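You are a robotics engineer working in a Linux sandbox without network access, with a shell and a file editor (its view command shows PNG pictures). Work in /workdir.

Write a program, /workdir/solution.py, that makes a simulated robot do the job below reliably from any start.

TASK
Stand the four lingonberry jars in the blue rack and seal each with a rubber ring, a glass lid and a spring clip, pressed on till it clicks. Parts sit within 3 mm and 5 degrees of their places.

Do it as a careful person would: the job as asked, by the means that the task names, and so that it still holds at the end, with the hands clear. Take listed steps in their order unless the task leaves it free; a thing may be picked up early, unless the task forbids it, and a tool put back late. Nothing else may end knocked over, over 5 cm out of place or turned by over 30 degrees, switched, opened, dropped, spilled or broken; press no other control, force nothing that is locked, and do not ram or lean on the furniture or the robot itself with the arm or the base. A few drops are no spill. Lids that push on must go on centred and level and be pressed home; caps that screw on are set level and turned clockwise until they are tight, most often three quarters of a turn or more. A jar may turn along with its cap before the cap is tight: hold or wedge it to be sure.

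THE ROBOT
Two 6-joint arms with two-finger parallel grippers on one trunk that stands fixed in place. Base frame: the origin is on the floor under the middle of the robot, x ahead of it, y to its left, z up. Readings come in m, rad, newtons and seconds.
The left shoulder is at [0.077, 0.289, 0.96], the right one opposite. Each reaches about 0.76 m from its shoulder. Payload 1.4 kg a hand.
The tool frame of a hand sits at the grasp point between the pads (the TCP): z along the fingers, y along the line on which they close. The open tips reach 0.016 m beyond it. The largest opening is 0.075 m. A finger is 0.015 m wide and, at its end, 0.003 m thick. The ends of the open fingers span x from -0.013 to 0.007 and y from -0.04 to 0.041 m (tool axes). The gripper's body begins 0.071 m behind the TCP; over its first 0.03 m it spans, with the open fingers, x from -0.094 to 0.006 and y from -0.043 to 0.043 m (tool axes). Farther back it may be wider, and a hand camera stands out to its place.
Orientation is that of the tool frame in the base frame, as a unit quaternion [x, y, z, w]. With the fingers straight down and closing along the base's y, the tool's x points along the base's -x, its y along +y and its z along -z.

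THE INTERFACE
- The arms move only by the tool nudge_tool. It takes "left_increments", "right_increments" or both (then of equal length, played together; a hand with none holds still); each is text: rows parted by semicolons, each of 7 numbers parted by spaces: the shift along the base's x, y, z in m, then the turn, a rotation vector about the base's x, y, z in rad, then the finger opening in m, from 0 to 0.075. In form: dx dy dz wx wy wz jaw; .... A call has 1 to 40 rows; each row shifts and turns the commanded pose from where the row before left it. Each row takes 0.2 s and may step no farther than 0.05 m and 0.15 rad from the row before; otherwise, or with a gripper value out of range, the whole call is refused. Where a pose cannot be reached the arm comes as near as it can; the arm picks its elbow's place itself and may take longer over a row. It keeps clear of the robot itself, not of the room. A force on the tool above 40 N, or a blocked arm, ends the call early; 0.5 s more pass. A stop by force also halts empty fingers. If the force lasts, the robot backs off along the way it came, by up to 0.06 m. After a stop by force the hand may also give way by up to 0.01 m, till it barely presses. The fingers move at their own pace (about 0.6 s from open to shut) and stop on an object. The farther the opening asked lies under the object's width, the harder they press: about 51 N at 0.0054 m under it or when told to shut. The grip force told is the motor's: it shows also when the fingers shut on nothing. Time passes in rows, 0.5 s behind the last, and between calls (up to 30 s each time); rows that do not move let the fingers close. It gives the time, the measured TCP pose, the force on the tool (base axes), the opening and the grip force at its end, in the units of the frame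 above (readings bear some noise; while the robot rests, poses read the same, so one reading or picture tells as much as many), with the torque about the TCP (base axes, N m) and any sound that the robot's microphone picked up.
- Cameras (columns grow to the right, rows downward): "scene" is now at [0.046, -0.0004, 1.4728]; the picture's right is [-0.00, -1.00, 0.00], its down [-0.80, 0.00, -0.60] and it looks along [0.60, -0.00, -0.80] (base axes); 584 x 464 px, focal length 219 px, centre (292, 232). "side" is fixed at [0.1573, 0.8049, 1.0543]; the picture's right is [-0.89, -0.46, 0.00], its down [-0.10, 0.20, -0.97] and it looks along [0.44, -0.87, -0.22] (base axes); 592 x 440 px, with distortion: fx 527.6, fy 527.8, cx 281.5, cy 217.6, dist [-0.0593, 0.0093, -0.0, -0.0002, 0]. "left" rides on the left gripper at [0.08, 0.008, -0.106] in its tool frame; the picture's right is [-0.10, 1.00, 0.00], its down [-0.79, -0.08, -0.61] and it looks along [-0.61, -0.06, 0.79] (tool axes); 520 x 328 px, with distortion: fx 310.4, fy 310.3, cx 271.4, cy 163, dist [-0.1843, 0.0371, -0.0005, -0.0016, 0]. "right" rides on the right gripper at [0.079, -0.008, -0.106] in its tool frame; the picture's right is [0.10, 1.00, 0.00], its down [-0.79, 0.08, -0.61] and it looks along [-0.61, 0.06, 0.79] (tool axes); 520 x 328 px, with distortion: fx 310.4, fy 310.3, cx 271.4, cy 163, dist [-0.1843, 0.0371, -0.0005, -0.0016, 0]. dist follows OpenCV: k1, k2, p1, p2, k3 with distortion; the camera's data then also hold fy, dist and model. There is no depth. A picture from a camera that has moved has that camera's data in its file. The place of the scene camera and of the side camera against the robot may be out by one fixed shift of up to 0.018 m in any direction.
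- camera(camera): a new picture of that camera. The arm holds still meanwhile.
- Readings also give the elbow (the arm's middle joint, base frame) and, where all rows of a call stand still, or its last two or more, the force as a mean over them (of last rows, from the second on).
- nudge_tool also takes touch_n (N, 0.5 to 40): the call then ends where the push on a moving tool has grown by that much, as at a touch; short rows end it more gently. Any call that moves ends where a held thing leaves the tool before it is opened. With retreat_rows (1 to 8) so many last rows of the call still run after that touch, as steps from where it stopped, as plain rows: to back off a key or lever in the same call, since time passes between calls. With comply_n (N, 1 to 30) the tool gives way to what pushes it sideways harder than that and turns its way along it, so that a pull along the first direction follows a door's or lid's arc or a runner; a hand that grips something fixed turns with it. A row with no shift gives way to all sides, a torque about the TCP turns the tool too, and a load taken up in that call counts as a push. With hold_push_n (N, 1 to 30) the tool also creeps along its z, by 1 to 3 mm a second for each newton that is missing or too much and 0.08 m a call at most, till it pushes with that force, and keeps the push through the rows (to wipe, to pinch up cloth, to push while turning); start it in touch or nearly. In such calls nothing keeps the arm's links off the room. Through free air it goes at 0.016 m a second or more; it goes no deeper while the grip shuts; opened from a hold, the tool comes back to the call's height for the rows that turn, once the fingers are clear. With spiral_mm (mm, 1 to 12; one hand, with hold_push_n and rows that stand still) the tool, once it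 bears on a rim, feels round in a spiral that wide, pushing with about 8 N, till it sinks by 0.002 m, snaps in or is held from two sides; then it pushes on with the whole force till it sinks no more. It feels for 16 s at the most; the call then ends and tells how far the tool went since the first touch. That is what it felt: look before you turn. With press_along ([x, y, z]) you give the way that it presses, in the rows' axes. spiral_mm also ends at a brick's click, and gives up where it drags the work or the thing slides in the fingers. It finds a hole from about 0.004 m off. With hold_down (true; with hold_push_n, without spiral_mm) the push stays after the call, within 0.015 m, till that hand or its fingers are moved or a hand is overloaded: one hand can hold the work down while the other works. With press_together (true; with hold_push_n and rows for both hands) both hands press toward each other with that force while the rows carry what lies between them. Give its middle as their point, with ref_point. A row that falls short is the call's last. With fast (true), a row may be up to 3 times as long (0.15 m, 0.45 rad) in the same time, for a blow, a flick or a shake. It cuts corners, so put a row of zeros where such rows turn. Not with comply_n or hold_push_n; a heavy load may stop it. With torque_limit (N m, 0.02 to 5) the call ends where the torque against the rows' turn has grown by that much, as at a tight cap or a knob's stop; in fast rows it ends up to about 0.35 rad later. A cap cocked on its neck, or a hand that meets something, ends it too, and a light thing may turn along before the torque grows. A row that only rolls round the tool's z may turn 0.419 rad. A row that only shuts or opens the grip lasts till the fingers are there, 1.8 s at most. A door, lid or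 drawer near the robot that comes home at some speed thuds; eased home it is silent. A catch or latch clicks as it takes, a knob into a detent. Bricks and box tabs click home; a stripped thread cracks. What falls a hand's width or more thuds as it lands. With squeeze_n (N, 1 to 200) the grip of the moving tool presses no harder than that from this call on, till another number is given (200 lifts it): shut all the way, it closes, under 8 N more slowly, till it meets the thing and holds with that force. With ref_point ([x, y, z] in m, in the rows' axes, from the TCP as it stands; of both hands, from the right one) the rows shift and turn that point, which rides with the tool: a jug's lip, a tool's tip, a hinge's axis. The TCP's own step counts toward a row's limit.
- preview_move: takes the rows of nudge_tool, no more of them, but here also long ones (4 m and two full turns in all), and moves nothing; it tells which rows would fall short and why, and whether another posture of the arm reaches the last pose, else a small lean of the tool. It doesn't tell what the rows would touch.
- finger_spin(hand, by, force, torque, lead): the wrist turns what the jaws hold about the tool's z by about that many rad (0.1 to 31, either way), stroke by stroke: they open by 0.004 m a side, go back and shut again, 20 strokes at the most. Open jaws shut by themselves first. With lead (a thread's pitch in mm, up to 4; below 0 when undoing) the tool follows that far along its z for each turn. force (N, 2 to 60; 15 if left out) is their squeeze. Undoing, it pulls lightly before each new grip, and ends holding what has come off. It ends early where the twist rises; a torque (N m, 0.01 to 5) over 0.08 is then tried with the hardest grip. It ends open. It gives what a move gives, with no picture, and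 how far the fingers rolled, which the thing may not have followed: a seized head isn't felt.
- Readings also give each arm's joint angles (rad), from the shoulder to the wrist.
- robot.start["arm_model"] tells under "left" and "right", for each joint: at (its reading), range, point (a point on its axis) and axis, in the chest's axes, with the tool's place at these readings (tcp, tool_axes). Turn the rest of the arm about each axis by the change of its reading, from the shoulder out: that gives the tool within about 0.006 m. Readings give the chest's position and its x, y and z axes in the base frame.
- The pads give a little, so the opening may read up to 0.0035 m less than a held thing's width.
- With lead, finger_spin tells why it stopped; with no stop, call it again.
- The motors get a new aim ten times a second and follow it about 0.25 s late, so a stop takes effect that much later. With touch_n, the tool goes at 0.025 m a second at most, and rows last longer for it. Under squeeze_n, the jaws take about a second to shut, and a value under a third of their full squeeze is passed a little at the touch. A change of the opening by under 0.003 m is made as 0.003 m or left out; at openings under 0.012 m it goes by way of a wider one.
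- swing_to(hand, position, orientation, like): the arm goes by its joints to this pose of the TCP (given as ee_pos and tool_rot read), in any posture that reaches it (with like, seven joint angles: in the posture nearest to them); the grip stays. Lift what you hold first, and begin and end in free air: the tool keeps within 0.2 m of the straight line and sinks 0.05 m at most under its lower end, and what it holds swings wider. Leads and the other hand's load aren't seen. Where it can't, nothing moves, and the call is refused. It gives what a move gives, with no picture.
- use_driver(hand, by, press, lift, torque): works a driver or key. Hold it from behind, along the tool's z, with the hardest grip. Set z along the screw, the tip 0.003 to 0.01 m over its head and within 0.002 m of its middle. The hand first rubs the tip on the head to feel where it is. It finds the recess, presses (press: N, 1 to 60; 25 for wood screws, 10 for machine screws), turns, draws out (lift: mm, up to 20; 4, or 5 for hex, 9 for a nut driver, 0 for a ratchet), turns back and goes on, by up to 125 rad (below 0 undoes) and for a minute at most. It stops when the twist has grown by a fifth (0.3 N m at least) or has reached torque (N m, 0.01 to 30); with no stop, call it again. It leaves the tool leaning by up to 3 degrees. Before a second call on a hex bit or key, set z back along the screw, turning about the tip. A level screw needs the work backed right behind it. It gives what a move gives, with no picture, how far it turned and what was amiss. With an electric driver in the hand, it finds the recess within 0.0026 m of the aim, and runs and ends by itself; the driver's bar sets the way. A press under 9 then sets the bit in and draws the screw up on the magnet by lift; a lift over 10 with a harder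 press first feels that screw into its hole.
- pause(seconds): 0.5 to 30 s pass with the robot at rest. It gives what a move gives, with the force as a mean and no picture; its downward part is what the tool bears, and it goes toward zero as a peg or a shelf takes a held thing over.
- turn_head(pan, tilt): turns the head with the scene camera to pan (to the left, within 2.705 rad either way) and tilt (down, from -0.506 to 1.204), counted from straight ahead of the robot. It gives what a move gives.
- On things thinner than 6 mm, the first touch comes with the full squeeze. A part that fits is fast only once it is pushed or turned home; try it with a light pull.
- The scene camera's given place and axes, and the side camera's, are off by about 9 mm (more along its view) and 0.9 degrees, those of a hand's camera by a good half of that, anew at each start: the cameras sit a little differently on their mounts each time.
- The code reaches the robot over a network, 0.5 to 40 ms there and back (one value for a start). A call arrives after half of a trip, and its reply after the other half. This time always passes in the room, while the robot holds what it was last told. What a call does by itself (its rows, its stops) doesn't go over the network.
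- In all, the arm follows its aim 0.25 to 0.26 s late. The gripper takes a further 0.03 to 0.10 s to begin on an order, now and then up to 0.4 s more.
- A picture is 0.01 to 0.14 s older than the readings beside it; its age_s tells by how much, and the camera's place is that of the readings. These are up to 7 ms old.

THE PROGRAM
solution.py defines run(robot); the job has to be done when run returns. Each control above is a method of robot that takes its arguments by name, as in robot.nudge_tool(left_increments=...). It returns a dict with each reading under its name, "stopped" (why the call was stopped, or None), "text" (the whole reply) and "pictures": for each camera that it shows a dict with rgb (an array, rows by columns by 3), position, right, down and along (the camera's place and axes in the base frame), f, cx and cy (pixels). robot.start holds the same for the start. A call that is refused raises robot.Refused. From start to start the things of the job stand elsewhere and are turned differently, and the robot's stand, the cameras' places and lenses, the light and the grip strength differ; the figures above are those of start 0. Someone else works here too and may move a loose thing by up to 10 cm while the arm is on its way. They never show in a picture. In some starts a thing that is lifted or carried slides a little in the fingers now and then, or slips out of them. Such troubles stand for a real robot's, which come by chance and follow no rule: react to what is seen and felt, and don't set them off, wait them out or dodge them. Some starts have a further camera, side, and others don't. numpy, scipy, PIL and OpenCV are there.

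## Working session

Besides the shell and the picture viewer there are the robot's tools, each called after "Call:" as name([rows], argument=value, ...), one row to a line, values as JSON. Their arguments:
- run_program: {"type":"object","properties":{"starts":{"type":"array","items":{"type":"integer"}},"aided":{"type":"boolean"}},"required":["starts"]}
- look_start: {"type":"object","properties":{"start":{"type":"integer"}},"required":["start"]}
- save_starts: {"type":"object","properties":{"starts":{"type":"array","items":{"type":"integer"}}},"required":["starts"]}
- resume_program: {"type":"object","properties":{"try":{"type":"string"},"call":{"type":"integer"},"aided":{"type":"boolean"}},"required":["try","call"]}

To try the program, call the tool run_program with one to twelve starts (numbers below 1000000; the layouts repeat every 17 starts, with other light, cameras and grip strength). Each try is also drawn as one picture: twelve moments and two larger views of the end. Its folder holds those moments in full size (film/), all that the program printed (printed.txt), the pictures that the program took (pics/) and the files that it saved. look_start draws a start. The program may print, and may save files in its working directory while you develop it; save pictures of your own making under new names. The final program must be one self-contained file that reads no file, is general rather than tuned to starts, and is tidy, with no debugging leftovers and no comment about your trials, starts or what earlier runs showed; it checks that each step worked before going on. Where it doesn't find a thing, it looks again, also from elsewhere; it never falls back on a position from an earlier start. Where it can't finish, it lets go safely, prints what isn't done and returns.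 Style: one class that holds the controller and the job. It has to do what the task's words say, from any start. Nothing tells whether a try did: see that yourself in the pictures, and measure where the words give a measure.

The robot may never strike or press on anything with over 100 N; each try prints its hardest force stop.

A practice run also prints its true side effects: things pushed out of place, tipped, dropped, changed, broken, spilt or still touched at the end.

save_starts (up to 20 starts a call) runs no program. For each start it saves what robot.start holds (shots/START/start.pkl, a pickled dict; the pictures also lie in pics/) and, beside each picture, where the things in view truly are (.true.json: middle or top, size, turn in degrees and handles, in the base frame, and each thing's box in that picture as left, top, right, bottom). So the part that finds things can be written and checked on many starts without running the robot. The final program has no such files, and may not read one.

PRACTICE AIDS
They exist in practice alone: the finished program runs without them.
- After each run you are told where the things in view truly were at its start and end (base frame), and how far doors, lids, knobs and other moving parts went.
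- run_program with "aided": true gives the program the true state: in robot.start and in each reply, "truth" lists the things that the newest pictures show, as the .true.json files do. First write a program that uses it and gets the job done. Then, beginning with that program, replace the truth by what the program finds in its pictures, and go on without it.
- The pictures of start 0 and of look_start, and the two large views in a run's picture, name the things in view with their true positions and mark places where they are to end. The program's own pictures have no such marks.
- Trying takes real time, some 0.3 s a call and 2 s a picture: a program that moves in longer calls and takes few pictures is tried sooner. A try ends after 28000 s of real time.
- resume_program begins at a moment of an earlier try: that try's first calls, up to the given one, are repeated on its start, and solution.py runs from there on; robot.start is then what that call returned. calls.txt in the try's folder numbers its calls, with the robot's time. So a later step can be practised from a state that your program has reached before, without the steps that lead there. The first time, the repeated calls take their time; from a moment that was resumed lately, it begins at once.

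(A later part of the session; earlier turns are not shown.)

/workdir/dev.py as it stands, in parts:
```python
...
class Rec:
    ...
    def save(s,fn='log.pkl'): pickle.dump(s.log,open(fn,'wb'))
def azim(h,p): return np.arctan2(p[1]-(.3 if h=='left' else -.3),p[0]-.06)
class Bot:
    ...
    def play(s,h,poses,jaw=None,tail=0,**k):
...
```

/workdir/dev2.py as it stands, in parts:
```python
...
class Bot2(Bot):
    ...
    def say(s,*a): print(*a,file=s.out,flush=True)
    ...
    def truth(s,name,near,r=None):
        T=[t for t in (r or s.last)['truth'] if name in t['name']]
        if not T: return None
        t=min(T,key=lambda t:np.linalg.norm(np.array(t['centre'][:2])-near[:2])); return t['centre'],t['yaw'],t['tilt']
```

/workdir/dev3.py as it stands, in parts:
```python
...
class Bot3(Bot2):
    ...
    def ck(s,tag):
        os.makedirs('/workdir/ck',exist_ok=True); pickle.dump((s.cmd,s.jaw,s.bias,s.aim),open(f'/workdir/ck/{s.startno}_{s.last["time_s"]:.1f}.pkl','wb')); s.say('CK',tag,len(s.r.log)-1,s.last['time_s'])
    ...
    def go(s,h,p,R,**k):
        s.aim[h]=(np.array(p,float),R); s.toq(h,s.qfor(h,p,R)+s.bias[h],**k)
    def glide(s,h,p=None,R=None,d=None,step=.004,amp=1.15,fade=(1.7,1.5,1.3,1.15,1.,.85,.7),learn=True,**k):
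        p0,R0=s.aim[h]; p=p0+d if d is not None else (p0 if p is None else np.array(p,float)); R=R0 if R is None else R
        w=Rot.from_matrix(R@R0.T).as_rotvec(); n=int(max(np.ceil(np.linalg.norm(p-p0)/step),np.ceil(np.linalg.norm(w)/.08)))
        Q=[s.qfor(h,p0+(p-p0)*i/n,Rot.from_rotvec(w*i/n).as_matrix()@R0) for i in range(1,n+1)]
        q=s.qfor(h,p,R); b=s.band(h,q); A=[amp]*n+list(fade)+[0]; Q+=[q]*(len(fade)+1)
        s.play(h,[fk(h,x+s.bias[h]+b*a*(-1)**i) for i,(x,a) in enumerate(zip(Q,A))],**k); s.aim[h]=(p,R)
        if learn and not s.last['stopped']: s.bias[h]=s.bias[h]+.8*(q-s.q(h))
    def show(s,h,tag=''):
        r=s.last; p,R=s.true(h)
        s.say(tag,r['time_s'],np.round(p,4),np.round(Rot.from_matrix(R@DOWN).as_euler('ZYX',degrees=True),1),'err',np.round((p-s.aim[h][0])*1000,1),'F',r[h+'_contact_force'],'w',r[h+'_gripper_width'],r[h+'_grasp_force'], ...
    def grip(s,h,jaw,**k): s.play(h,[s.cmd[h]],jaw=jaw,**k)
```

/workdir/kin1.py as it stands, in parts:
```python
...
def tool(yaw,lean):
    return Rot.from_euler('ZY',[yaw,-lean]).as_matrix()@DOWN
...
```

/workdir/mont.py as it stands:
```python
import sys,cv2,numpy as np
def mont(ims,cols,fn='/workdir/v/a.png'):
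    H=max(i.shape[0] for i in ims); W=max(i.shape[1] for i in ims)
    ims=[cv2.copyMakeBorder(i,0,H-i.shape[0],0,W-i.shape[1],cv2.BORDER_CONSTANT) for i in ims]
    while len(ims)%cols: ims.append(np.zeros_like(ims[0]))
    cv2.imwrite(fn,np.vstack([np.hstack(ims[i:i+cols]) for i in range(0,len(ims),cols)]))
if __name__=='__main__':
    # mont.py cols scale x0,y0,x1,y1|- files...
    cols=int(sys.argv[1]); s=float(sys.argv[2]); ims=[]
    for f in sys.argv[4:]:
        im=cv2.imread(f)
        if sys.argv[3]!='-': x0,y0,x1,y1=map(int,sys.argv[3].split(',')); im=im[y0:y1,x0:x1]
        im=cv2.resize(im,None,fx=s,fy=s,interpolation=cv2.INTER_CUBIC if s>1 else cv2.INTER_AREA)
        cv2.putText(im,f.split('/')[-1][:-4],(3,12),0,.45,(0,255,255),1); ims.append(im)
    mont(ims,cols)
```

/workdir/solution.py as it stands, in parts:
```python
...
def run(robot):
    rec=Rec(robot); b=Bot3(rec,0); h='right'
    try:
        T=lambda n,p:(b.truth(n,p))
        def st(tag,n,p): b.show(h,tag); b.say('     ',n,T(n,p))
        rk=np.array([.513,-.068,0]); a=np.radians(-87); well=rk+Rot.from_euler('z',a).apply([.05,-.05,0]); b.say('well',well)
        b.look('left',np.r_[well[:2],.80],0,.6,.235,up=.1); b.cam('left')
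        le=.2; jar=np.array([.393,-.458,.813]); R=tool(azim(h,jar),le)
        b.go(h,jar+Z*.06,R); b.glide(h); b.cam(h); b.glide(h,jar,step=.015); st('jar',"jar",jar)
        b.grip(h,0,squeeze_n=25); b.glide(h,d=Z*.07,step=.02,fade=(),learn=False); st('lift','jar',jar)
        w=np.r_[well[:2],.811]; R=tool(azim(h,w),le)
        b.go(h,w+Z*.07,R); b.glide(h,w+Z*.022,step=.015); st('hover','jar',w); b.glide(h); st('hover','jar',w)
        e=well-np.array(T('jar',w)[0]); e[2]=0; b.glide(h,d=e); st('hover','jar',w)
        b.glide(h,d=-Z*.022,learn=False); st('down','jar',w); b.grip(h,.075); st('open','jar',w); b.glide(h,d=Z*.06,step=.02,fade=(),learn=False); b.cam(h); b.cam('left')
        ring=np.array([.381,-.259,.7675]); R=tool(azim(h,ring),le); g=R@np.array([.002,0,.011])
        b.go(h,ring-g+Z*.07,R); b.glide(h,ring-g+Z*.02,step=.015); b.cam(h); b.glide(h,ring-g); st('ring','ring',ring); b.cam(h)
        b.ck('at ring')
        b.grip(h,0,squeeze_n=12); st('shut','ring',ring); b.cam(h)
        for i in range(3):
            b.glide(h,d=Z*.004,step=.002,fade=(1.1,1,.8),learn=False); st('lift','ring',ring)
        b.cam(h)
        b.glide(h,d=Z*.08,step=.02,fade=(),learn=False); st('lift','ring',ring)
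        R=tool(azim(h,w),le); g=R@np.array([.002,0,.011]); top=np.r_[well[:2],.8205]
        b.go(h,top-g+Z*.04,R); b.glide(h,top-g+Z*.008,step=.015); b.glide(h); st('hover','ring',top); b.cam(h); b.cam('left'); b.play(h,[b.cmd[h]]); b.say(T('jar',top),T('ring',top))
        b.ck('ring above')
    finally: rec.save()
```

View /workdir/v/a.png

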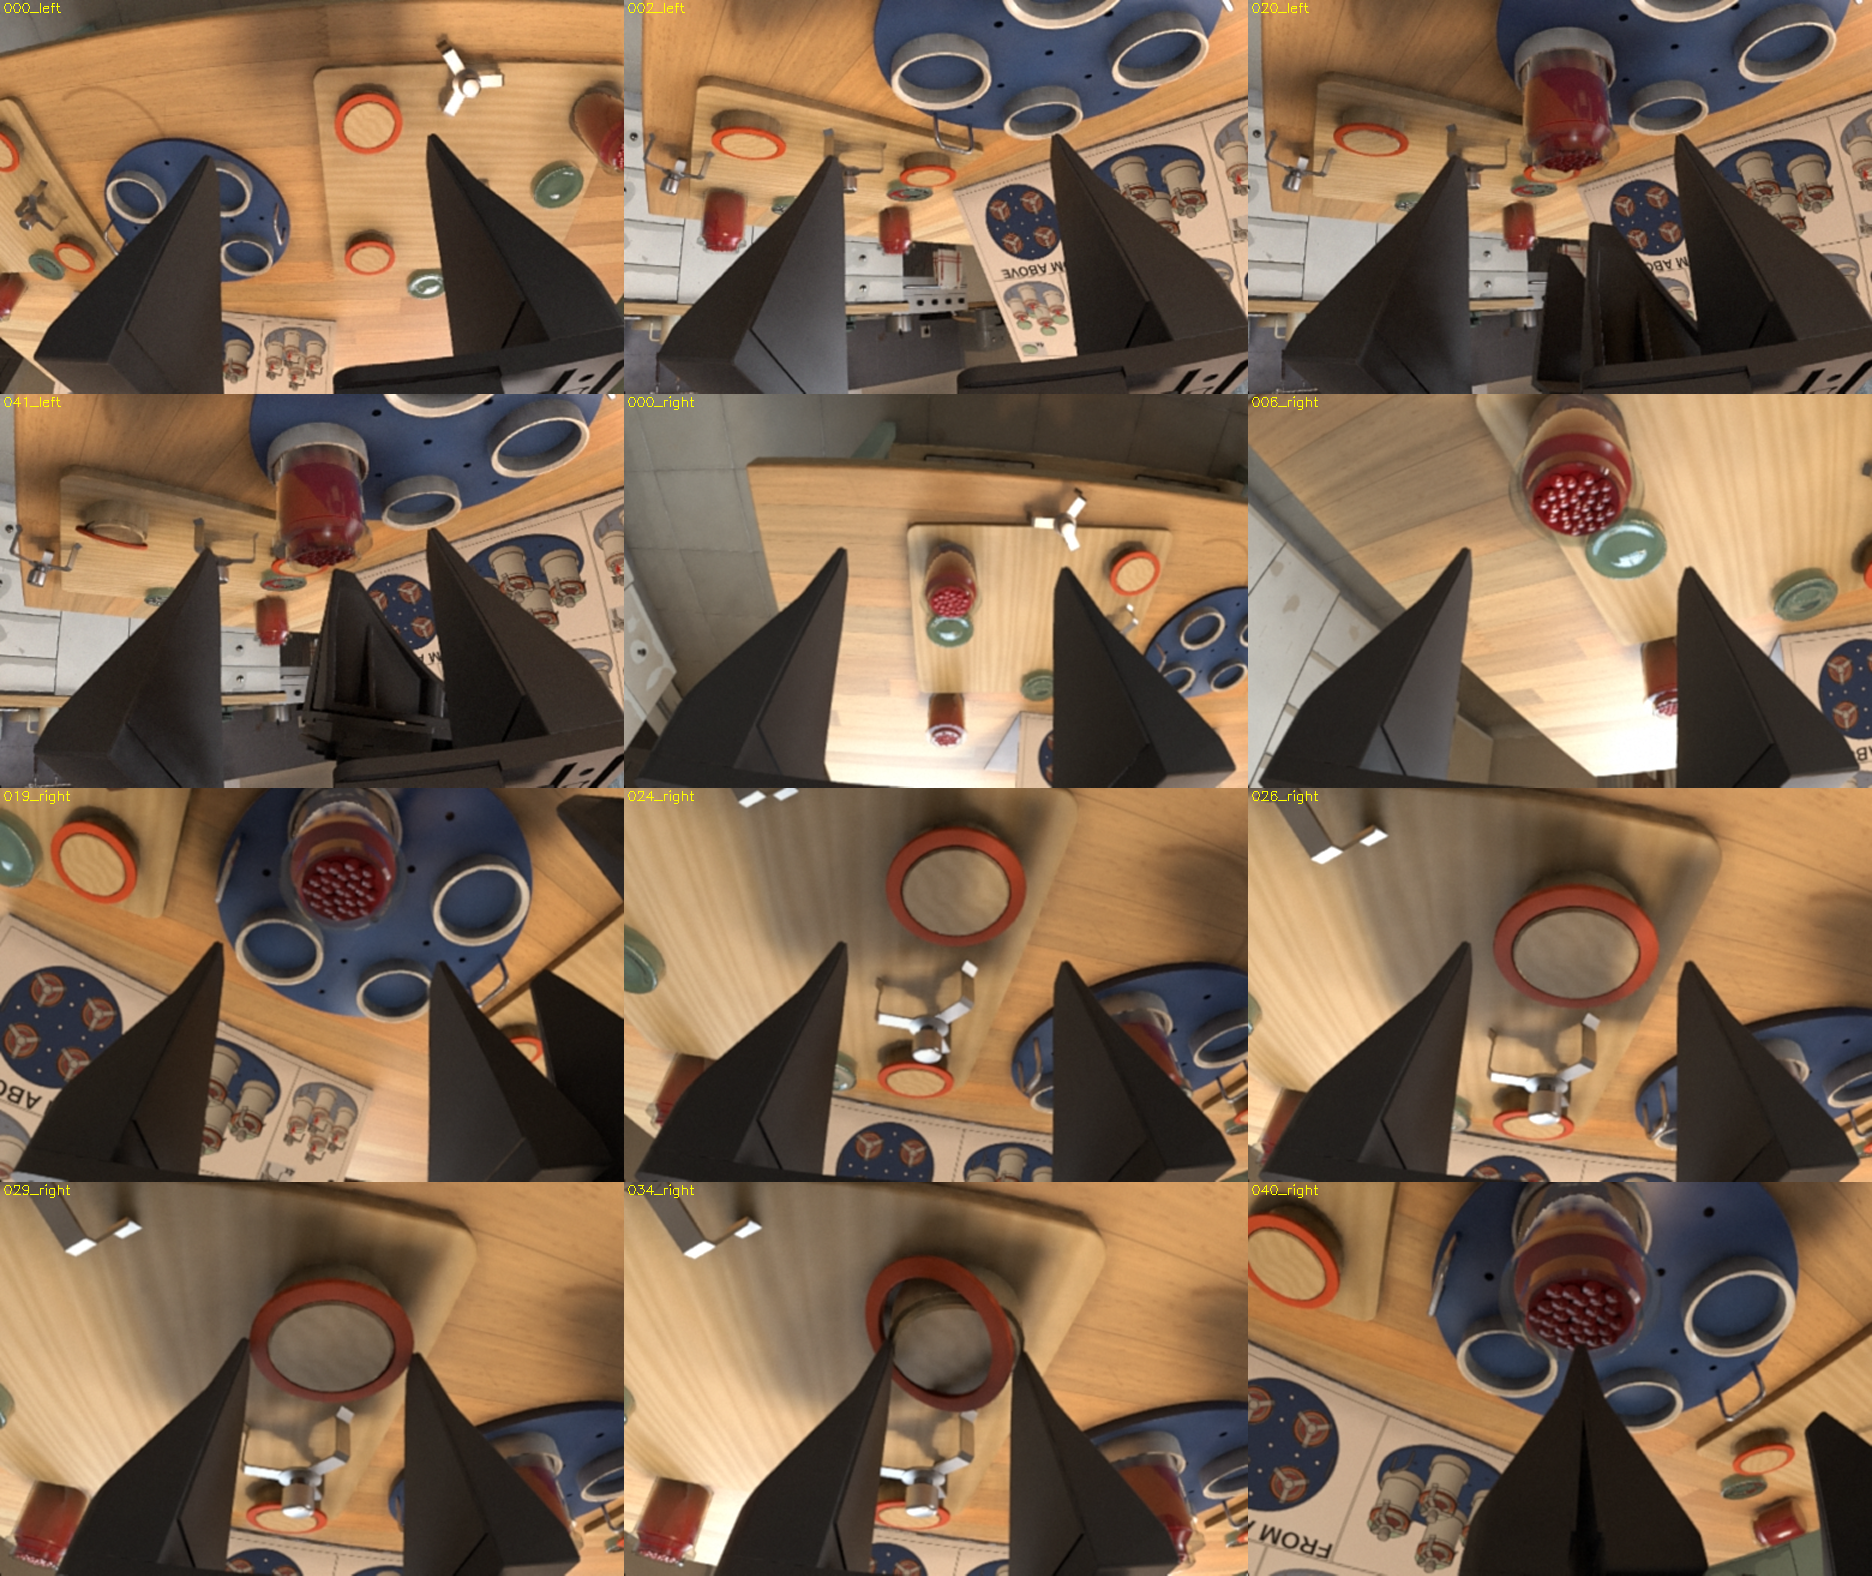

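```bash
cd /workdir && sed -i "s/,0,.6,.235,up=.1)/,0,.6,.31,up=.1)/" solution.py && sed -i "s/if learn and not s.last\['stopped'\]:/if learn and not s.last['stopped'] and 'out of reach' not in s.last['text']:/" dev3.py
```

```text
(no output)
```

Call:
run_program(starts=[0], aided=true)

```text
start 0: the program ran to its end; ended at 53 s after 35 calls; force stops 0; side effects: preserve ring3 is still touched; picture: runs/013_start0/film.png
truly, at the start (base frame, m): preserving rack middle [0.513, -0.068, 0.759], turned -87.0 degrees; lingonberry jar middle [0.678, 0.33, 0.768], turned 80.0 degrees; rubber ring middle [0.56, 0.13, 0.767], turned -90.0 degrees; glass lid middle [0.64, 0.208, 0.746], turned -118.0 degrees; lingonberry jar middle [0.636, -0.449, 0.776], turned 135.0 degrees; rubber ring middle [0.551, -0.249, 0.767], turned -87.0 degrees; glass lid middle [0.578, -0.322, 0.756], turned 74.0 degrees; lingonberry jar middle [0.392, 0.347, 0.786], turned -90.0 degrees; rubber ring middle [0.39, 0.13, 0.767], turned -90.0 degrees; glass lid middle [0.475, 0.33, 0.756], turned -90.0 degrees; lingonberry jar middle [0.393, -0.459, 0.786], turned -87.0 degrees; rubber ring middle [0.381, -0.259, 0.767], turned -87.0 degrees; glass lid middle [0.478, -0.454, 0.756], turned -87.0 degrees; spring clip middle [0.468, 0.217, 0.772], turned 122.0 degrees; spring clip middle [0.472, -0.251, 0.772], turned -62.0 degrees; spring clip middle [0.359, 0.205, 0.77], turned -115.0 degrees
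truly, at the end (base frame, m): preserving rack middle [0.513, -0.068, 0.759], turned -87.0 degrees; lingonberry jar middle [0.678, 0.33, 0.768], turned 80.0 degrees; rubber ring middle [0.56, 0.13, 0.767], turned -90.0 degrees; glass lid middle [0.64, 0.208, 0.746], turned -118.0 degrees; lingonberry jar middle [0.636, -0.449, 0.776], turned 135.0 degrees; rubber ring middle [0.551, -0.249, 0.768], turned -87.0 degrees; glass lid middle [0.578, -0.322, 0.756], turned 74.0 degrees; lingonberry jar middle [0.392, 0.347, 0.786], turned -90.0 degrees; rubber ring middle [0.39, 0.13, 0.767], turned -90.0 degrees; glass lid middle [0.475, 0.33, 0.756], turned -90.0 degrees; lingonberry jar middle [0.467, -0.121, 0.784], turned -37.0 degrees; rubber ring middle [0.454, -0.126, 0.852], turned 117.0 degrees; glass lid middle [0.477, -0.454, 0.756], turned -87.0 degrees; spring clip middle [0.468, 0.217, 0.772], turned 122.0 degrees; spring clip middle [0.472, -0.251, 0.772], turned -62.0 degrees; spring clip middle [0.359, 0.205, 0.77], turned -115.0 degrees
```

```bash
cd /workdir && cut -c1-170 runs/013_start0/out.txt; python3 mont.py 3 2 100,0,420,220 $(ls runs/013_start0/pics/0*_{left,right}.png | grep -v 000_ | sort | tail -9)
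```

```text
well [ 0.4657 -0.1205  0.    ]
jar 9.0 [ 0.3925 -0.4577  0.8136] [-25.4 -11.4   0.2] err [-0.5  0.3  0.6] F [3.1, -2.5, 0.2] w 0.0751 0.2  
      jar ([0.393, -0.459, 0.786], -87.0, 0)
lift 12.0 [ 0.3904 -0.4569  0.8754] [-25.4 -10.7   0.1] err [-2.6  1.1 -7.6] F [-3.0, 1.0, -3.9] w 0.057 24.9  
      jar ([0.391, -0.456, 0.848], -87.0, 1)
hover 17.5 [ 0.4635 -0.1209  0.8271] [ 24.  -10.8  -0.2] err [-2.2 -0.4 -5.9] F [-0.8, -0.5, -3.5] w 0.057 24.7  
      jar ([0.465, -0.121, 0.8], -38.0, 1)
hover 19.6 [ 0.4653 -0.1213  0.8309] [ 23.8 -11.1  -0. ] err [-0.4 -0.8 -2.1] F [5.1, 2.1, -2.2] w 0.057 25.2  
      jar ([0.467, -0.12, 0.804], -38.0, 1)
hover 21.9 [ 0.4624 -0.1209  0.8324] [ 23.8 -11.2   0.3] err [-2.   0.2 -0.6] F [0.0, 0.2, -2.1] w 0.057 24.5  
      jar ([0.464, -0.12, 0.806], -38.0, 0)
down 25.3 [ 0.4645 -0.1206  0.8126] [ 24.  -11.5  -0.1] err [0.1 0.5 1.6] F [0.3, -0.2, -1.9] w 0.057 24.8  
      jar ([0.467, -0.12, 0.786], -38.0, 1)
open 26.2 [ 0.4645 -0.1205  0.8126] [ 24.  -11.5  -0.1] err [0.1 0.5 1.6] F [0.2, -0.6, -1.4] w 0.0751 0.1  
      jar ([0.467, -0.121, 0.784], -37.0, 0)
ring 35.3 [ 0.3816 -0.259   0.7801] [  7.2 -11.6   0.1] err [0.8 0.  1.4] F [-1.9, 0.1, 0.6] w 0.0751 0.1  
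      ring ([0.381, -0.259, 0.767], -87.0, 0)
CK at ring 22 35.3
shut 37.3 [ 0.3821 -0.2594  0.7801] [  7.2 -11.7  -0. ] err [ 1.4 -0.4  1.4] F [-1.4, -0.2, -0.7] w 0.0567 11.9  
      ring ([0.381, -0.258, 0.768], -87.0, 0)
lift 39.2 [ 0.3815 -0.2585  0.7808] [  7.5 -11.9  -0.1] err [ 0.7  0.6 -1.8] F [-0.9, 0.3, -0.6] w 0.0567 11.9  
      ring ([0.381, -0.258, 0.768], -87.0, 0)
lift 41.4 [ 0.3804 -0.2602  0.7848] [  7.2 -11.4  -0. ] err [-0.4 -1.1 -1.9] F [0.9, 1.0, 2.6] w 0.0432 14.9  
      ring ([0.379, -0.259, 0.772], -89.0, 0)
lift 43.4 [ 0.3813 -0.2599  0.7906] [  7.2 -11.6   0.1] err [ 0.5 -0.8 -0.1] F [-5.2, -0.4, 0.4] w 0.0243 8.0  
      ring ([0.37, -0.259, 0.809], 102.0, 159)
lift 45.5 [ 0.381  -0.2587  0.8687] [  7.3 -11.6   0.1] err [ 0.2  0.3 -2. ] F [-4.3, -1.2, -1.6] w 0.0246 8.1  
      ring ([0.369, -0.26, 0.881], 101.0, 159)
hover 51.9 [ 0.4653 -0.1218  0.8394] [ 23.6 -11.4   0.1] err [-0.2 -1.2 -0.2] F [-6.1, -1.9, -0.7] w 0.0246 8.5  
      ring ([0.454, -0.126, 0.852], 117.0, 159)
([0.467, -0.121, 0.784], -37.0, 0) ([0.454, -0.126, 0.852], 117.0, 159)
CK ring above 35 52.7
```

View /workdir/v/a.png

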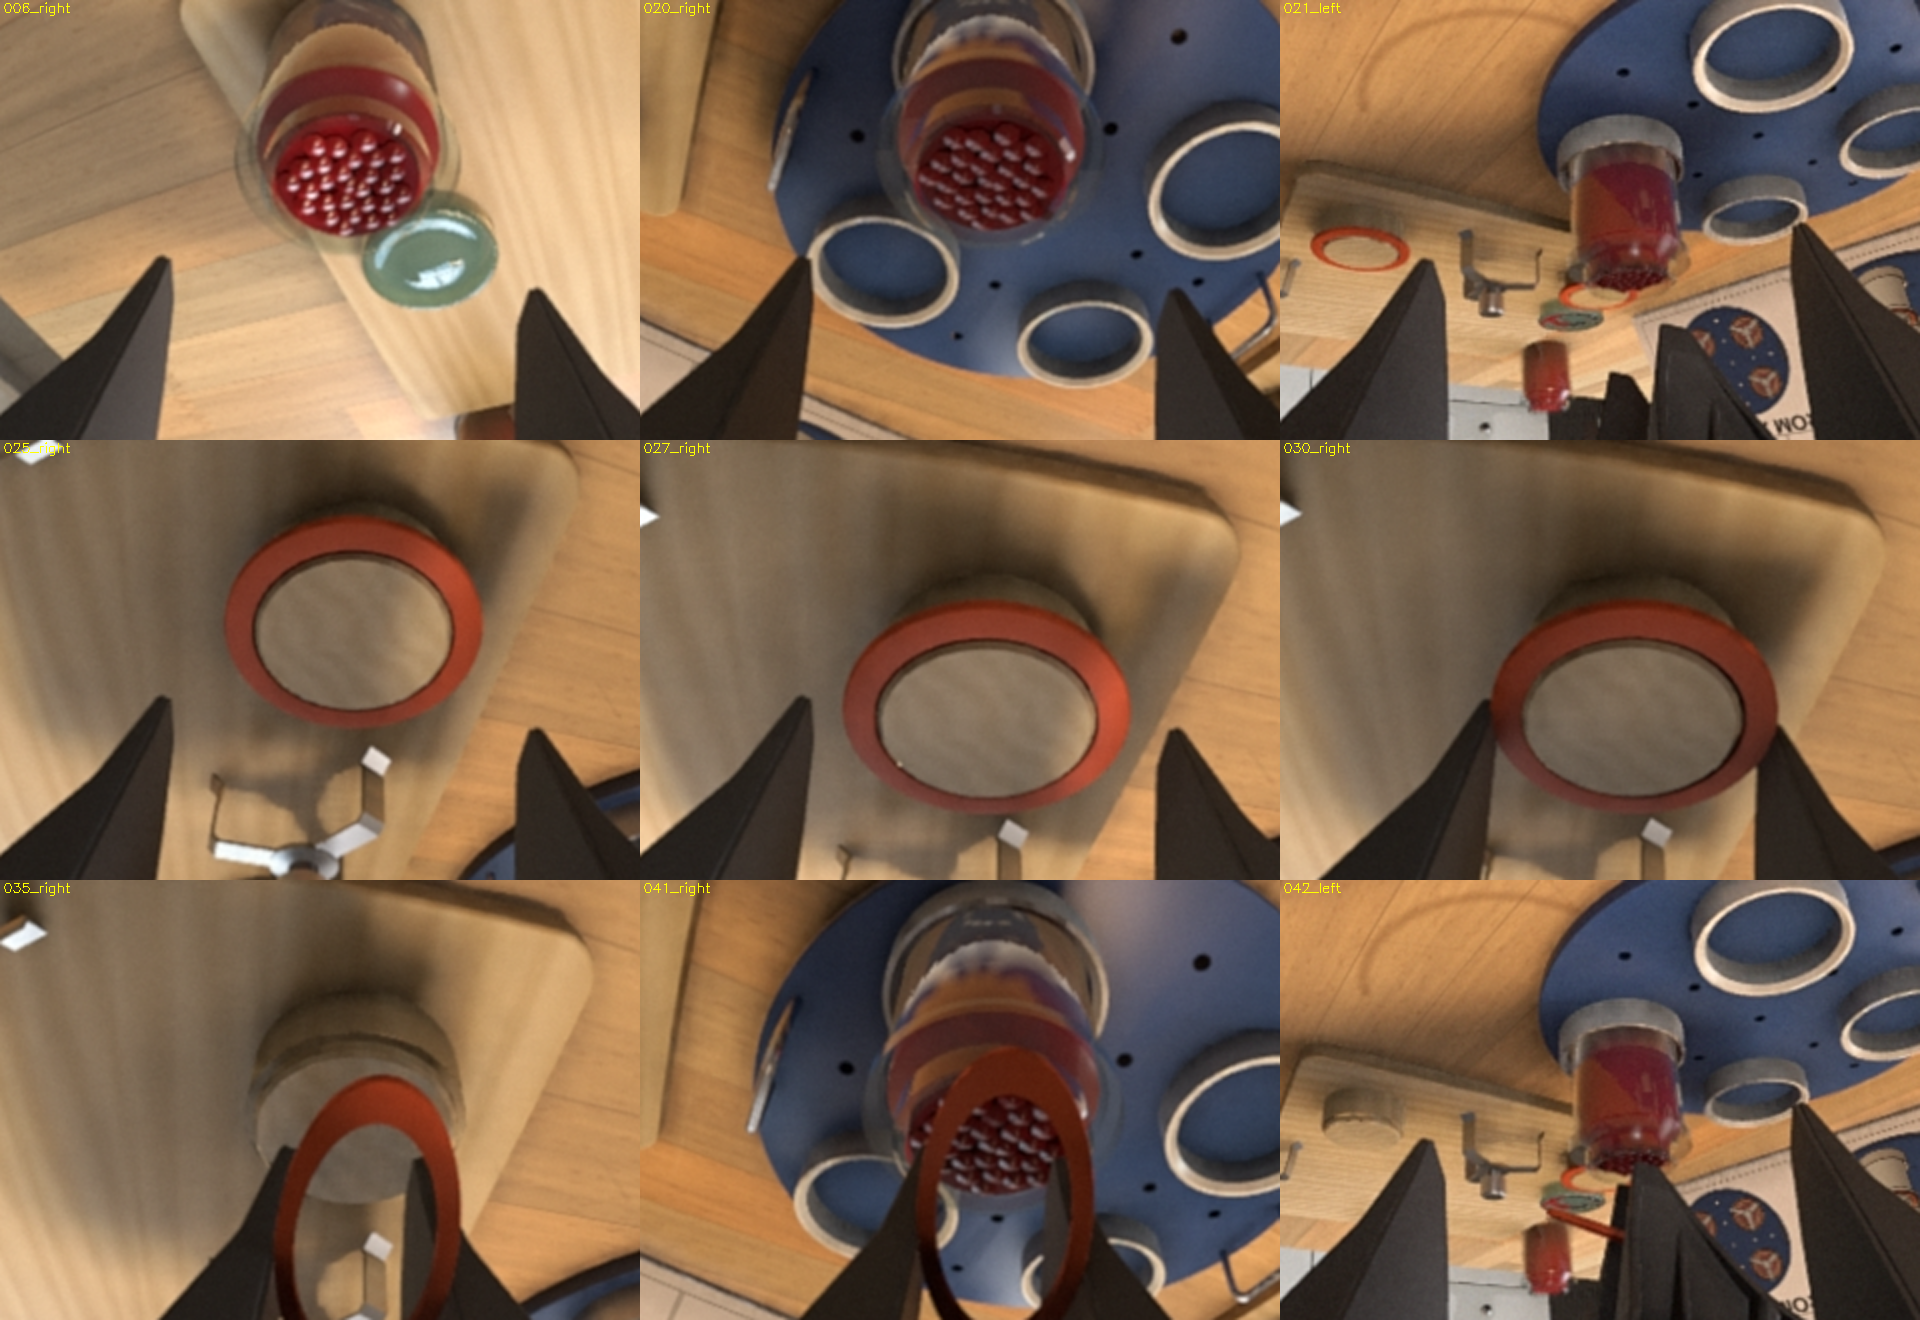

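```bash
cd /workdir && cut -c1-120 runs/013_start0/calls.txt | sed -n 18,32p; ls ck; cat > solution.py <<'E'
import sys; sys.path.insert(0,'/workdir')
from dev3 import *
Z=np.array([0,0,1.])
def run(robot):
    rec=Rec(robot); b=Bot3(rec,0); h='right'
    try:
        T=lambda n,p:(b.truth(n,p))
        def st(tag,n,p): b.show(h,tag); b.say('     ',n,T(n,p))
        ring=np.array([.381,-.259,.7675]); well=np.array([.4665,-.121,0]); le=.2
        b.glide(h,d=-Z*.002); st('low','ring',ring)
        b.grip(h,.0555,tail=3); st('shut','ring',ring); b.cam(h)
        for i in range(3):
            b.glide(h,d=Z*.004,step=.002,fade=(1.1,1,.8),learn=False); st('lift','ring',ring); b.cam(h)
        b.glide(h,d=Z*.07,step=.02,fade=(),learn=False); st('lift','ring',ring)
        R=tool(azim(h,well),le); g=R@np.array([.002,0,.009]); top=np.r_[well[:2],.8205]
        b.go(h,top-g+Z*.04,R); b.glide(h,top-g+Z*.012,step=.015); b.glide(h); st('hover','ring',top); b.cam(h); b.cam('left'); b.play(h,[b.cmd[h]]); b.say(T('jar',top),T('ring',top))
        b.ck('ring above')
    finally: rec.save()
E
```

```text
18 29.1 s nudge_tool
19 32.0 s nudge_tool
20 32.0 s camera
21 35.3 s nudge_tool
22 35.3 s camera
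23 37.3 s nudge_tool
24 37.3 s camera
25 39.2 s nudge_tool
26 41.4 s nudge_tool
27 43.4 s nudge_tool
28 43.4 s camera
29 45.5 s nudge_tool
30 47.0 s nudge_tool
31 49.8 s nudge_tool
32 51.9 s nudge_tool
0_28.3.pkl
0_35.3.pkl
0_42.5.pkl
0_52.7.pkl
```

Call:
resume_program(try="013_start0", call=22, aided=true)

```text
start 0: the program ran to its end; ended at 53 s after 16 calls; force stops 0; side effects: none; picture: runs/014_start0/film.png
truly, at the start (base frame, m): preserving rack middle [0.513, -0.068, 0.759], turned -87.0 degrees; lingonberry jar middle [0.678, 0.33, 0.768], turned 80.0 degrees; rubber ring middle [0.56, 0.13, 0.767], turned -90.0 degrees; glass lid middle [0.64, 0.208, 0.746], turned -118.0 degrees; lingonberry jar middle [0.636, -0.449, 0.776], turned 135.0 degrees; rubber ring middle [0.551, -0.249, 0.767], turned -87.0 degrees; glass lid middle [0.578, -0.322, 0.756], turned 74.0 degrees; lingonberry jar middle [0.392, 0.347, 0.786], turned -90.0 degrees; rubber ring middle [0.39, 0.13, 0.767], turned -90.0 degrees; glass lid middle [0.475, 0.33, 0.756], turned -90.0 degrees; lingonberry jar middle [0.393, -0.459, 0.786], turned -87.0 degrees; rubber ring middle [0.381, -0.259, 0.767], turned -87.0 degrees; glass lid middle [0.478, -0.454, 0.756], turned -87.0 degrees; spring clip middle [0.468, 0.217, 0.772], turned 122.0 degrees; spring clip middle [0.472, -0.251, 0.772], turned -62.0 degrees; spring clip middle [0.359, 0.205, 0.77], turned -115.0 degrees
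truly, at the end (base frame, m): preserving rack middle [0.513, -0.068, 0.759], turned -87.0 degrees; lingonberry jar middle [0.678, 0.33, 0.768], turned 80.0 degrees; rubber ring middle [0.56, 0.13, 0.767], turned -90.0 degrees; glass lid middle [0.64, 0.208, 0.746], turned -118.0 degrees; lingonberry jar middle [0.636, -0.449, 0.776], turned 135.0 degrees; rubber ring middle [0.551, -0.249, 0.767], turned -87.0 degrees; glass lid middle [0.578, -0.322, 0.756], turned 74.0 degrees; lingonberry jar middle [0.392, 0.347, 0.786], turned -90.0 degrees; rubber ring middle [0.39, 0.13, 0.767], turned -90.0 degrees; glass lid middle [0.475, 0.33, 0.756], turned -90.0 degrees; lingonberry jar middle [0.467, -0.121, 0.784], turned -37.0 degrees; rubber ring middle [0.382, -0.257, 0.769], turned -89.0 degrees; glass lid middle [0.478, -0.454, 0.756], turned -87.0 degrees; spring clip middle [0.468, 0.217, 0.772], turned 122.0 degrees; spring clip middle [0.472, -0.251, 0.772], turned -62.0 degrees; spring clip middle [0.359, 0.205, 0.77], turned -115.0 degrees
   ! ['stopped in row 3 (right hand): the held thing left the tool; the commanded pose is now the measured one']
   ! ['stopped in row 3 (right hand): the held thing left the tool; the commanded pose is now the measured one']
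```

```bash
cd /workdir && d=$(ls -d runs/* | tail -1); cut -c1-170 $d/out.txt; python3 mont.py 3 2 100,0,420,220 $(ls $d/pics/0*_{left,right}.png | grep -v 000_ | sort | tail -6)
```

```text
low 37.7 [ 0.3814 -0.2596  0.7766] [  7.4 -11.5  -0.1] err [ 0.6 -0.6 -0. ] F [1.6, -0.3, -0.1] w 0.0751 0.1  
      ring ([0.381, -0.259, 0.767], -87.0, 0)
shut 39.6 [ 0.3816 -0.2592  0.777 ] [  7.4 -11.6  -0.2] err [ 0.8 -0.2  0.3] F [2.0, 0.6, 0.1] w 0.0567 8.6  
      ring ([0.381, -0.259, 0.768], -87.0, 0)
lift 41.6 [ 0.3808 -0.2594  0.7794] [  7.2 -11.6   0. ] err [ 0.  -0.4 -1.3] F [0.5, 0.7, 0.0] w 0.0567 8.1  
      ring ([0.381, -0.258, 0.77], -88.0, 0)
lift 42.5 [ 0.3807 -0.2597  0.7817] [  7.  -11.6  -0.1] err [-0.1 -0.6 -3. ] F [-2.4, -0.6, -0.3] w 0.0559 4.4 stopped in row 3 (right hand): the held thing left the tool
      ring ([0.381, -0.259, 0.771], -89.0, 2)
lift 44.0 [ 0.3815 -0.2589  0.7856] [  7.1 -11.8   0. ] err [ 0.7  0.1 -3.1] F [0.3, 0.3, 0.1] w 0.0551 0.0 stopped in row 3 (right hand): the held thing left the tool; t
      ring ([0.382, -0.257, 0.769], -89.0, 6)
lift 45.5 [ 0.3798 -0.2592  0.8559] [  7.  -11.7   0.1] err [-1.  -0.2 -2.8] F [-4.6, -0.2, -1.9] w 0.0551 0.0  
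      ring ([0.382, -0.257, 0.769], -89.0, 6)
hover 51.8 [ 0.4668 -0.1204  0.8433] [ 23.8 -11.6   0.2] err [0.2 0.5 1.6] F [-1.2, -0.5, -0.3] w 0.0551 0.1  
      ring ([0.472, -0.251, 0.772], -62.0, 0)
([0.467, -0.121, 0.784], -37.0, 0) ([0.472, -0.251, 0.772], -62.0, 0)
CK ring above 16 52.6
```

View /workdir/v/a.png

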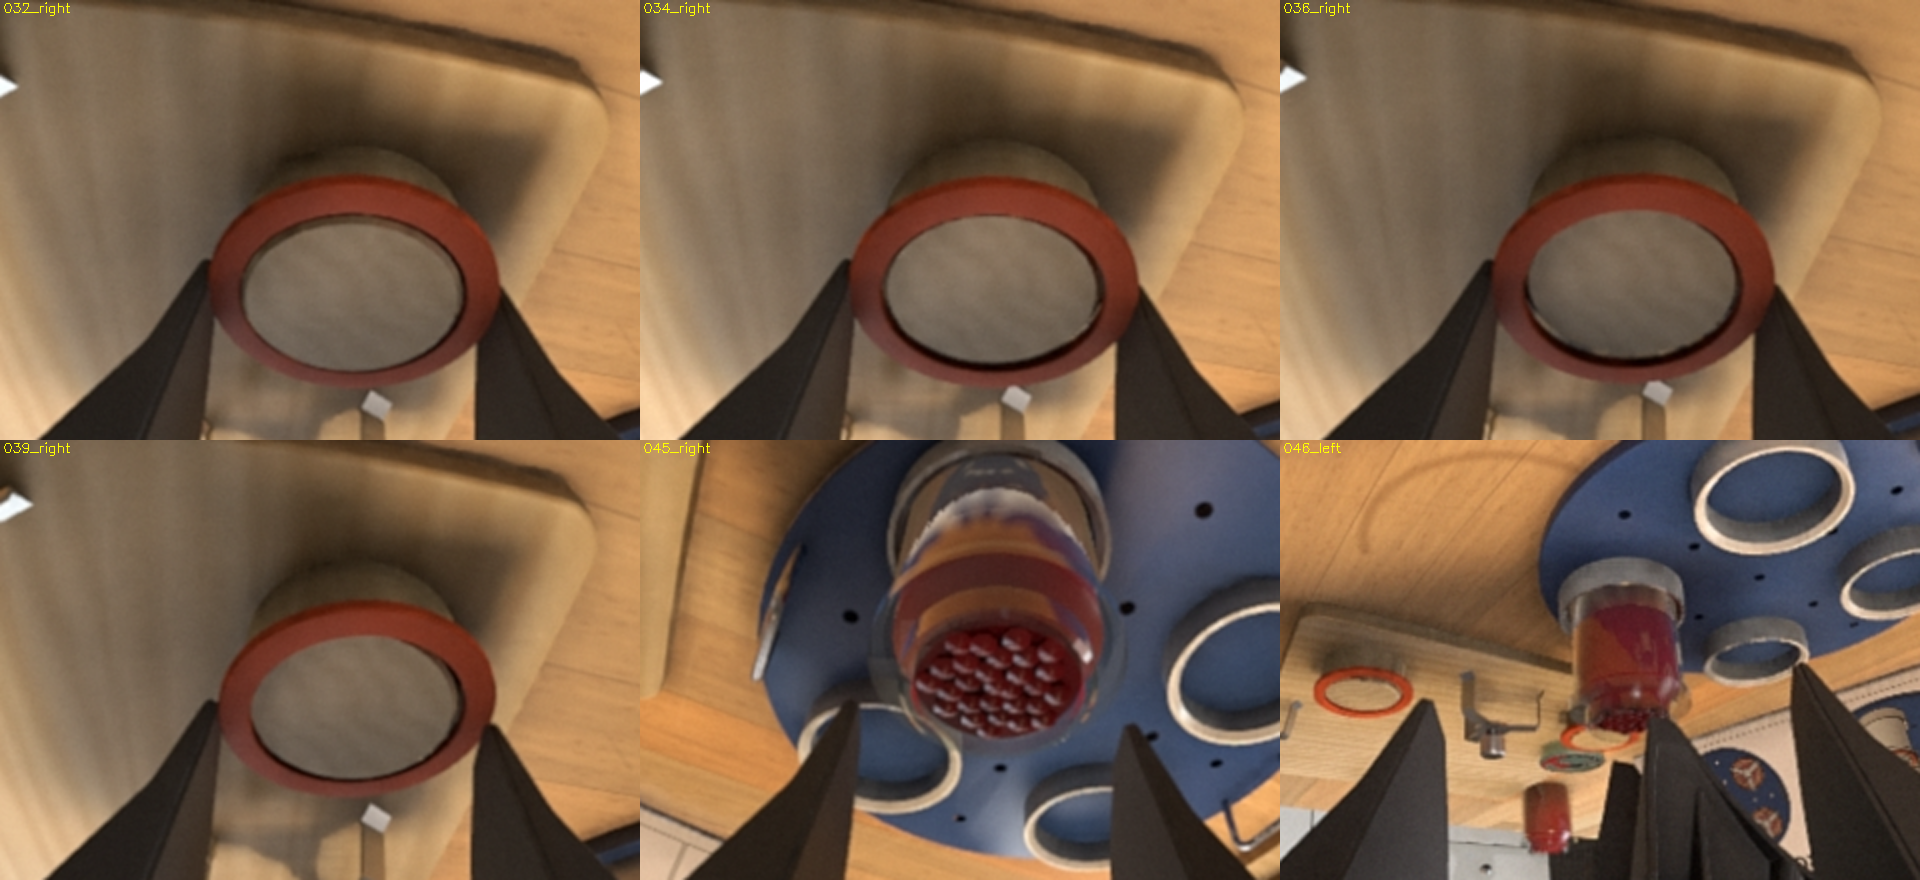

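```bash
cd /workdir && cat > solution.py <<'E'
import sys; sys.path.insert(0,'/workdir')
from dev3 import *
Z=np.array([0,0,1.])
def run(robot):
    rec=Rec(robot); b=Bot3(rec,0); h='right'
    try:
        def T(n,p):
            t=min([t for t in b.last['truth'] if n in t['name']],key=lambda t:np.linalg.norm(np.array(t['centre'])-p)); return t['centre'],t['size'],t['yaw'],t['tilt']
        def st(tag,n,p): b.show(h,tag); b.say('     ',n,T(n,p))
        ring=np.array([.381,-.259,.7675]); well=np.array([.4665,-.121,0]); le=.2
        b.glide(h,d=-Z*.003); st('low','ring',ring)
        b.grip(h,.064)
        b.grip(h,.04,squeeze_n=1); st('shut','ring',ring); b.grip(h,.04,tail=3); st('shut','ring',ring); b.cam(h)
        for i in range(3):
            b.glide(h,d=Z*.004,step=.002,fade=(1.1,1,.8),learn=False); st('lift','ring',ring); b.cam(h)
        b.glide(h,d=Z*.07,step=.02,fade=(),learn=False); st('lift','ring',ring)
        R=tool(azim(h,well),le); g=R@np.array([.002,0,.008]); top=np.r_[well[:2],.8205]
        b.go(h,top-g+Z*.04,R); b.glide(h,top-g+Z*.012,step=.015); b.glide(h); st('hover','ring',top); b.cam(h); b.cam('left'); b.play(h,[b.cmd[h]]); b.say(T('jar',top),T('ring',top))
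        b.ck('ring above')
    finally: rec.save()
E
cat > last.sh <<'E'
#!/bin/bash
# last.sh npics [cols scale crop]
cd /workdir; d=$(ls -d runs/* | tail -1); cut -c1-190 $d/out.txt; python3 mont.py ${2:-3} ${3:-2} ${4:-100,0,420,220} $(ls $d/pics/*_{left,right}.png 2>/dev/null| grep -v /000_ | sort | tail -$1)
E
chmod +x last.sh
```

```text
(no output)
```

Call:
resume_program(try="013_start0", call=22, aided=true)

```text
start 0: the program ran to its end; ended at 58 s after 18 calls; force stops 0; side effects: none; picture: runs/015_start0/film.png
truly, at the start (base frame, m): preserving rack middle [0.513, -0.068, 0.759], turned -87.0 degrees; lingonberry jar middle [0.678, 0.33, 0.768], turned 80.0 degrees; rubber ring middle [0.56, 0.13, 0.767], turned -90.0 degrees; glass lid middle [0.64, 0.208, 0.746], turned -118.0 degrees; lingonberry jar middle [0.636, -0.449, 0.776], turned 135.0 degrees; rubber ring middle [0.551, -0.249, 0.767], turned -87.0 degrees; glass lid middle [0.578, -0.322, 0.756], turned 74.0 degrees; lingonberry jar middle [0.392, 0.347, 0.786], turned -90.0 degrees; rubber ring middle [0.39, 0.13, 0.767], turned -90.0 degrees; glass lid middle [0.475, 0.33, 0.756], turned -90.0 degrees; lingonberry jar middle [0.393, -0.459, 0.786], turned -87.0 degrees; rubber ring middle [0.381, -0.259, 0.767], turned -87.0 degrees; glass lid middle [0.478, -0.454, 0.756], turned -87.0 degrees; spring clip middle [0.468, 0.217, 0.772], turned 122.0 degrees; spring clip middle [0.472, -0.251, 0.772], turned -62.0 degrees; spring clip middle [0.359, 0.205, 0.77], turned -115.0 degrees
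truly, at the end (base frame, m): preserving rack middle [0.513, -0.068, 0.759], turned -87.0 degrees; lingonberry jar middle [0.678, 0.33, 0.768], turned 80.0 degrees; rubber ring middle [0.56, 0.13, 0.767], turned -90.0 degrees; glass lid middle [0.64, 0.208, 0.746], turned -118.0 degrees; lingonberry jar middle [0.636, -0.449, 0.776], turned 135.0 degrees; rubber ring middle [0.551, -0.249, 0.767], turned -87.0 degrees; glass lid middle [0.578, -0.322, 0.756], turned 74.0 degrees; lingonberry jar middle [0.392, 0.347, 0.786], turned -90.0 degrees; rubber ring middle [0.39, 0.13, 0.767], turned -90.0 degrees; glass lid middle [0.475, 0.33, 0.756], turned -90.0 degrees; lingonberry jar middle [0.467, -0.121, 0.784], turned -37.0 degrees; rubber ring middle [0.383, -0.266, 0.767], turned -93.0 degrees; glass lid middle [0.478, -0.454, 0.756], turned -87.0 degrees; spring clip middle [0.468, 0.217, 0.772], turned 122.0 degrees; spring clip middle [0.472, -0.251, 0.772], turned -62.0 degrees; spring clip middle [0.359, 0.205, 0.77], turned -115.0 degrees
   ! ['stopped in row 7 (right hand): the held thing left the tool; the commanded pose is now the measured one']
```

```bash
/workdir/last.sh 6
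```

```text
low 37.7 [ 0.3815 -0.2594  0.7756] [  7.3 -11.9   0.3] err [ 0.8 -0.4 -0.1] F [1.1, 0.3, 0.2] w 0.0751 0.0  
      ring ([0.381, -0.259, 0.767], [0.058, 0.058, 0.003], -87.0, 0)
shut 40.7 [ 0.3821 -0.2599  0.7758] [  7.1 -12.    0. ] err [ 1.3 -0.8  0.1] F [0.4, 0.8, -0.6] w 0.0567 5.2  
      ring ([0.382, -0.258, 0.768], [0.058, 0.058, 0.003], -88.0, 0)
shut 42.1 [ 0.3818 -0.2592  0.7754] [  7.4 -11.9   0.1] err [ 1.  -0.1 -0.3] F [-4.1, -0.5, 1.1] w 0.0567 5.2  
      ring ([0.382, -0.258, 0.768], [0.058, 0.058, 0.003], -88.0, 0)
lift 44.6 [ 0.3809 -0.259   0.7785] [  7.1 -11.2  -0.3] err [ 0.1  0.  -1.2] F [4.7, -0.4, -2.1] w 0.0567 5.5  
      ring ([0.381, -0.259, 0.77], [0.058, 0.058, 0.003], -88.0, 1)
lift 47.1 [ 0.3803 -0.2592  0.782 ] [  7.1 -11.4  -0.3] err [-0.5 -0.1 -1.7] F [-1.3, 0.4, -1.7] w 0.0564 6.4  
      ring ([0.381, -0.259, 0.77], [0.058, 0.058, 0.003], -91.0, 5)
lift 49.9 [ 0.3803 -0.2575  0.7866] [  6.7 -11.3   0.5] err [-0.5  1.5 -1.1] F [-0.5, 1.0, 0.5] w 0.0397 0.0 stopped in row 7 (right hand): the held thing left the tool; the commanded pose i
      ring ([0.383, -0.266, 0.767], [0.058, 0.058, 0.003], -93.0, 33)
lift 51.4 [ 0.3796 -0.2588  0.8552] [  7.3 -11.7  -0.1] err [-1.2  0.2 -2.4] F [-2.7, -0.7, -1.2] w 0.0397 0.0  
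      ring ([0.383, -0.266, 0.767], [0.058, 0.058, 0.003], -93.0, 33)
hover 57.6 [ 0.4683 -0.1204  0.8419] [ 23.9 -11.6  -0.1] err [1.5 0.4 1.2] F [-4.6, -1.0, 0.5] w 0.0397 0.1  
      ring ([0.472, -0.251, 0.772], [0.064, 0.056, 0.045], -62.0, 0)
([0.467, -0.121, 0.784], [0.058, 0.058, 0.073], -37.0, 0) ([0.472, -0.251, 0.772], [0.064, 0.056, 0.045], -62.0, 0)
CK ring above 18 58.4
```

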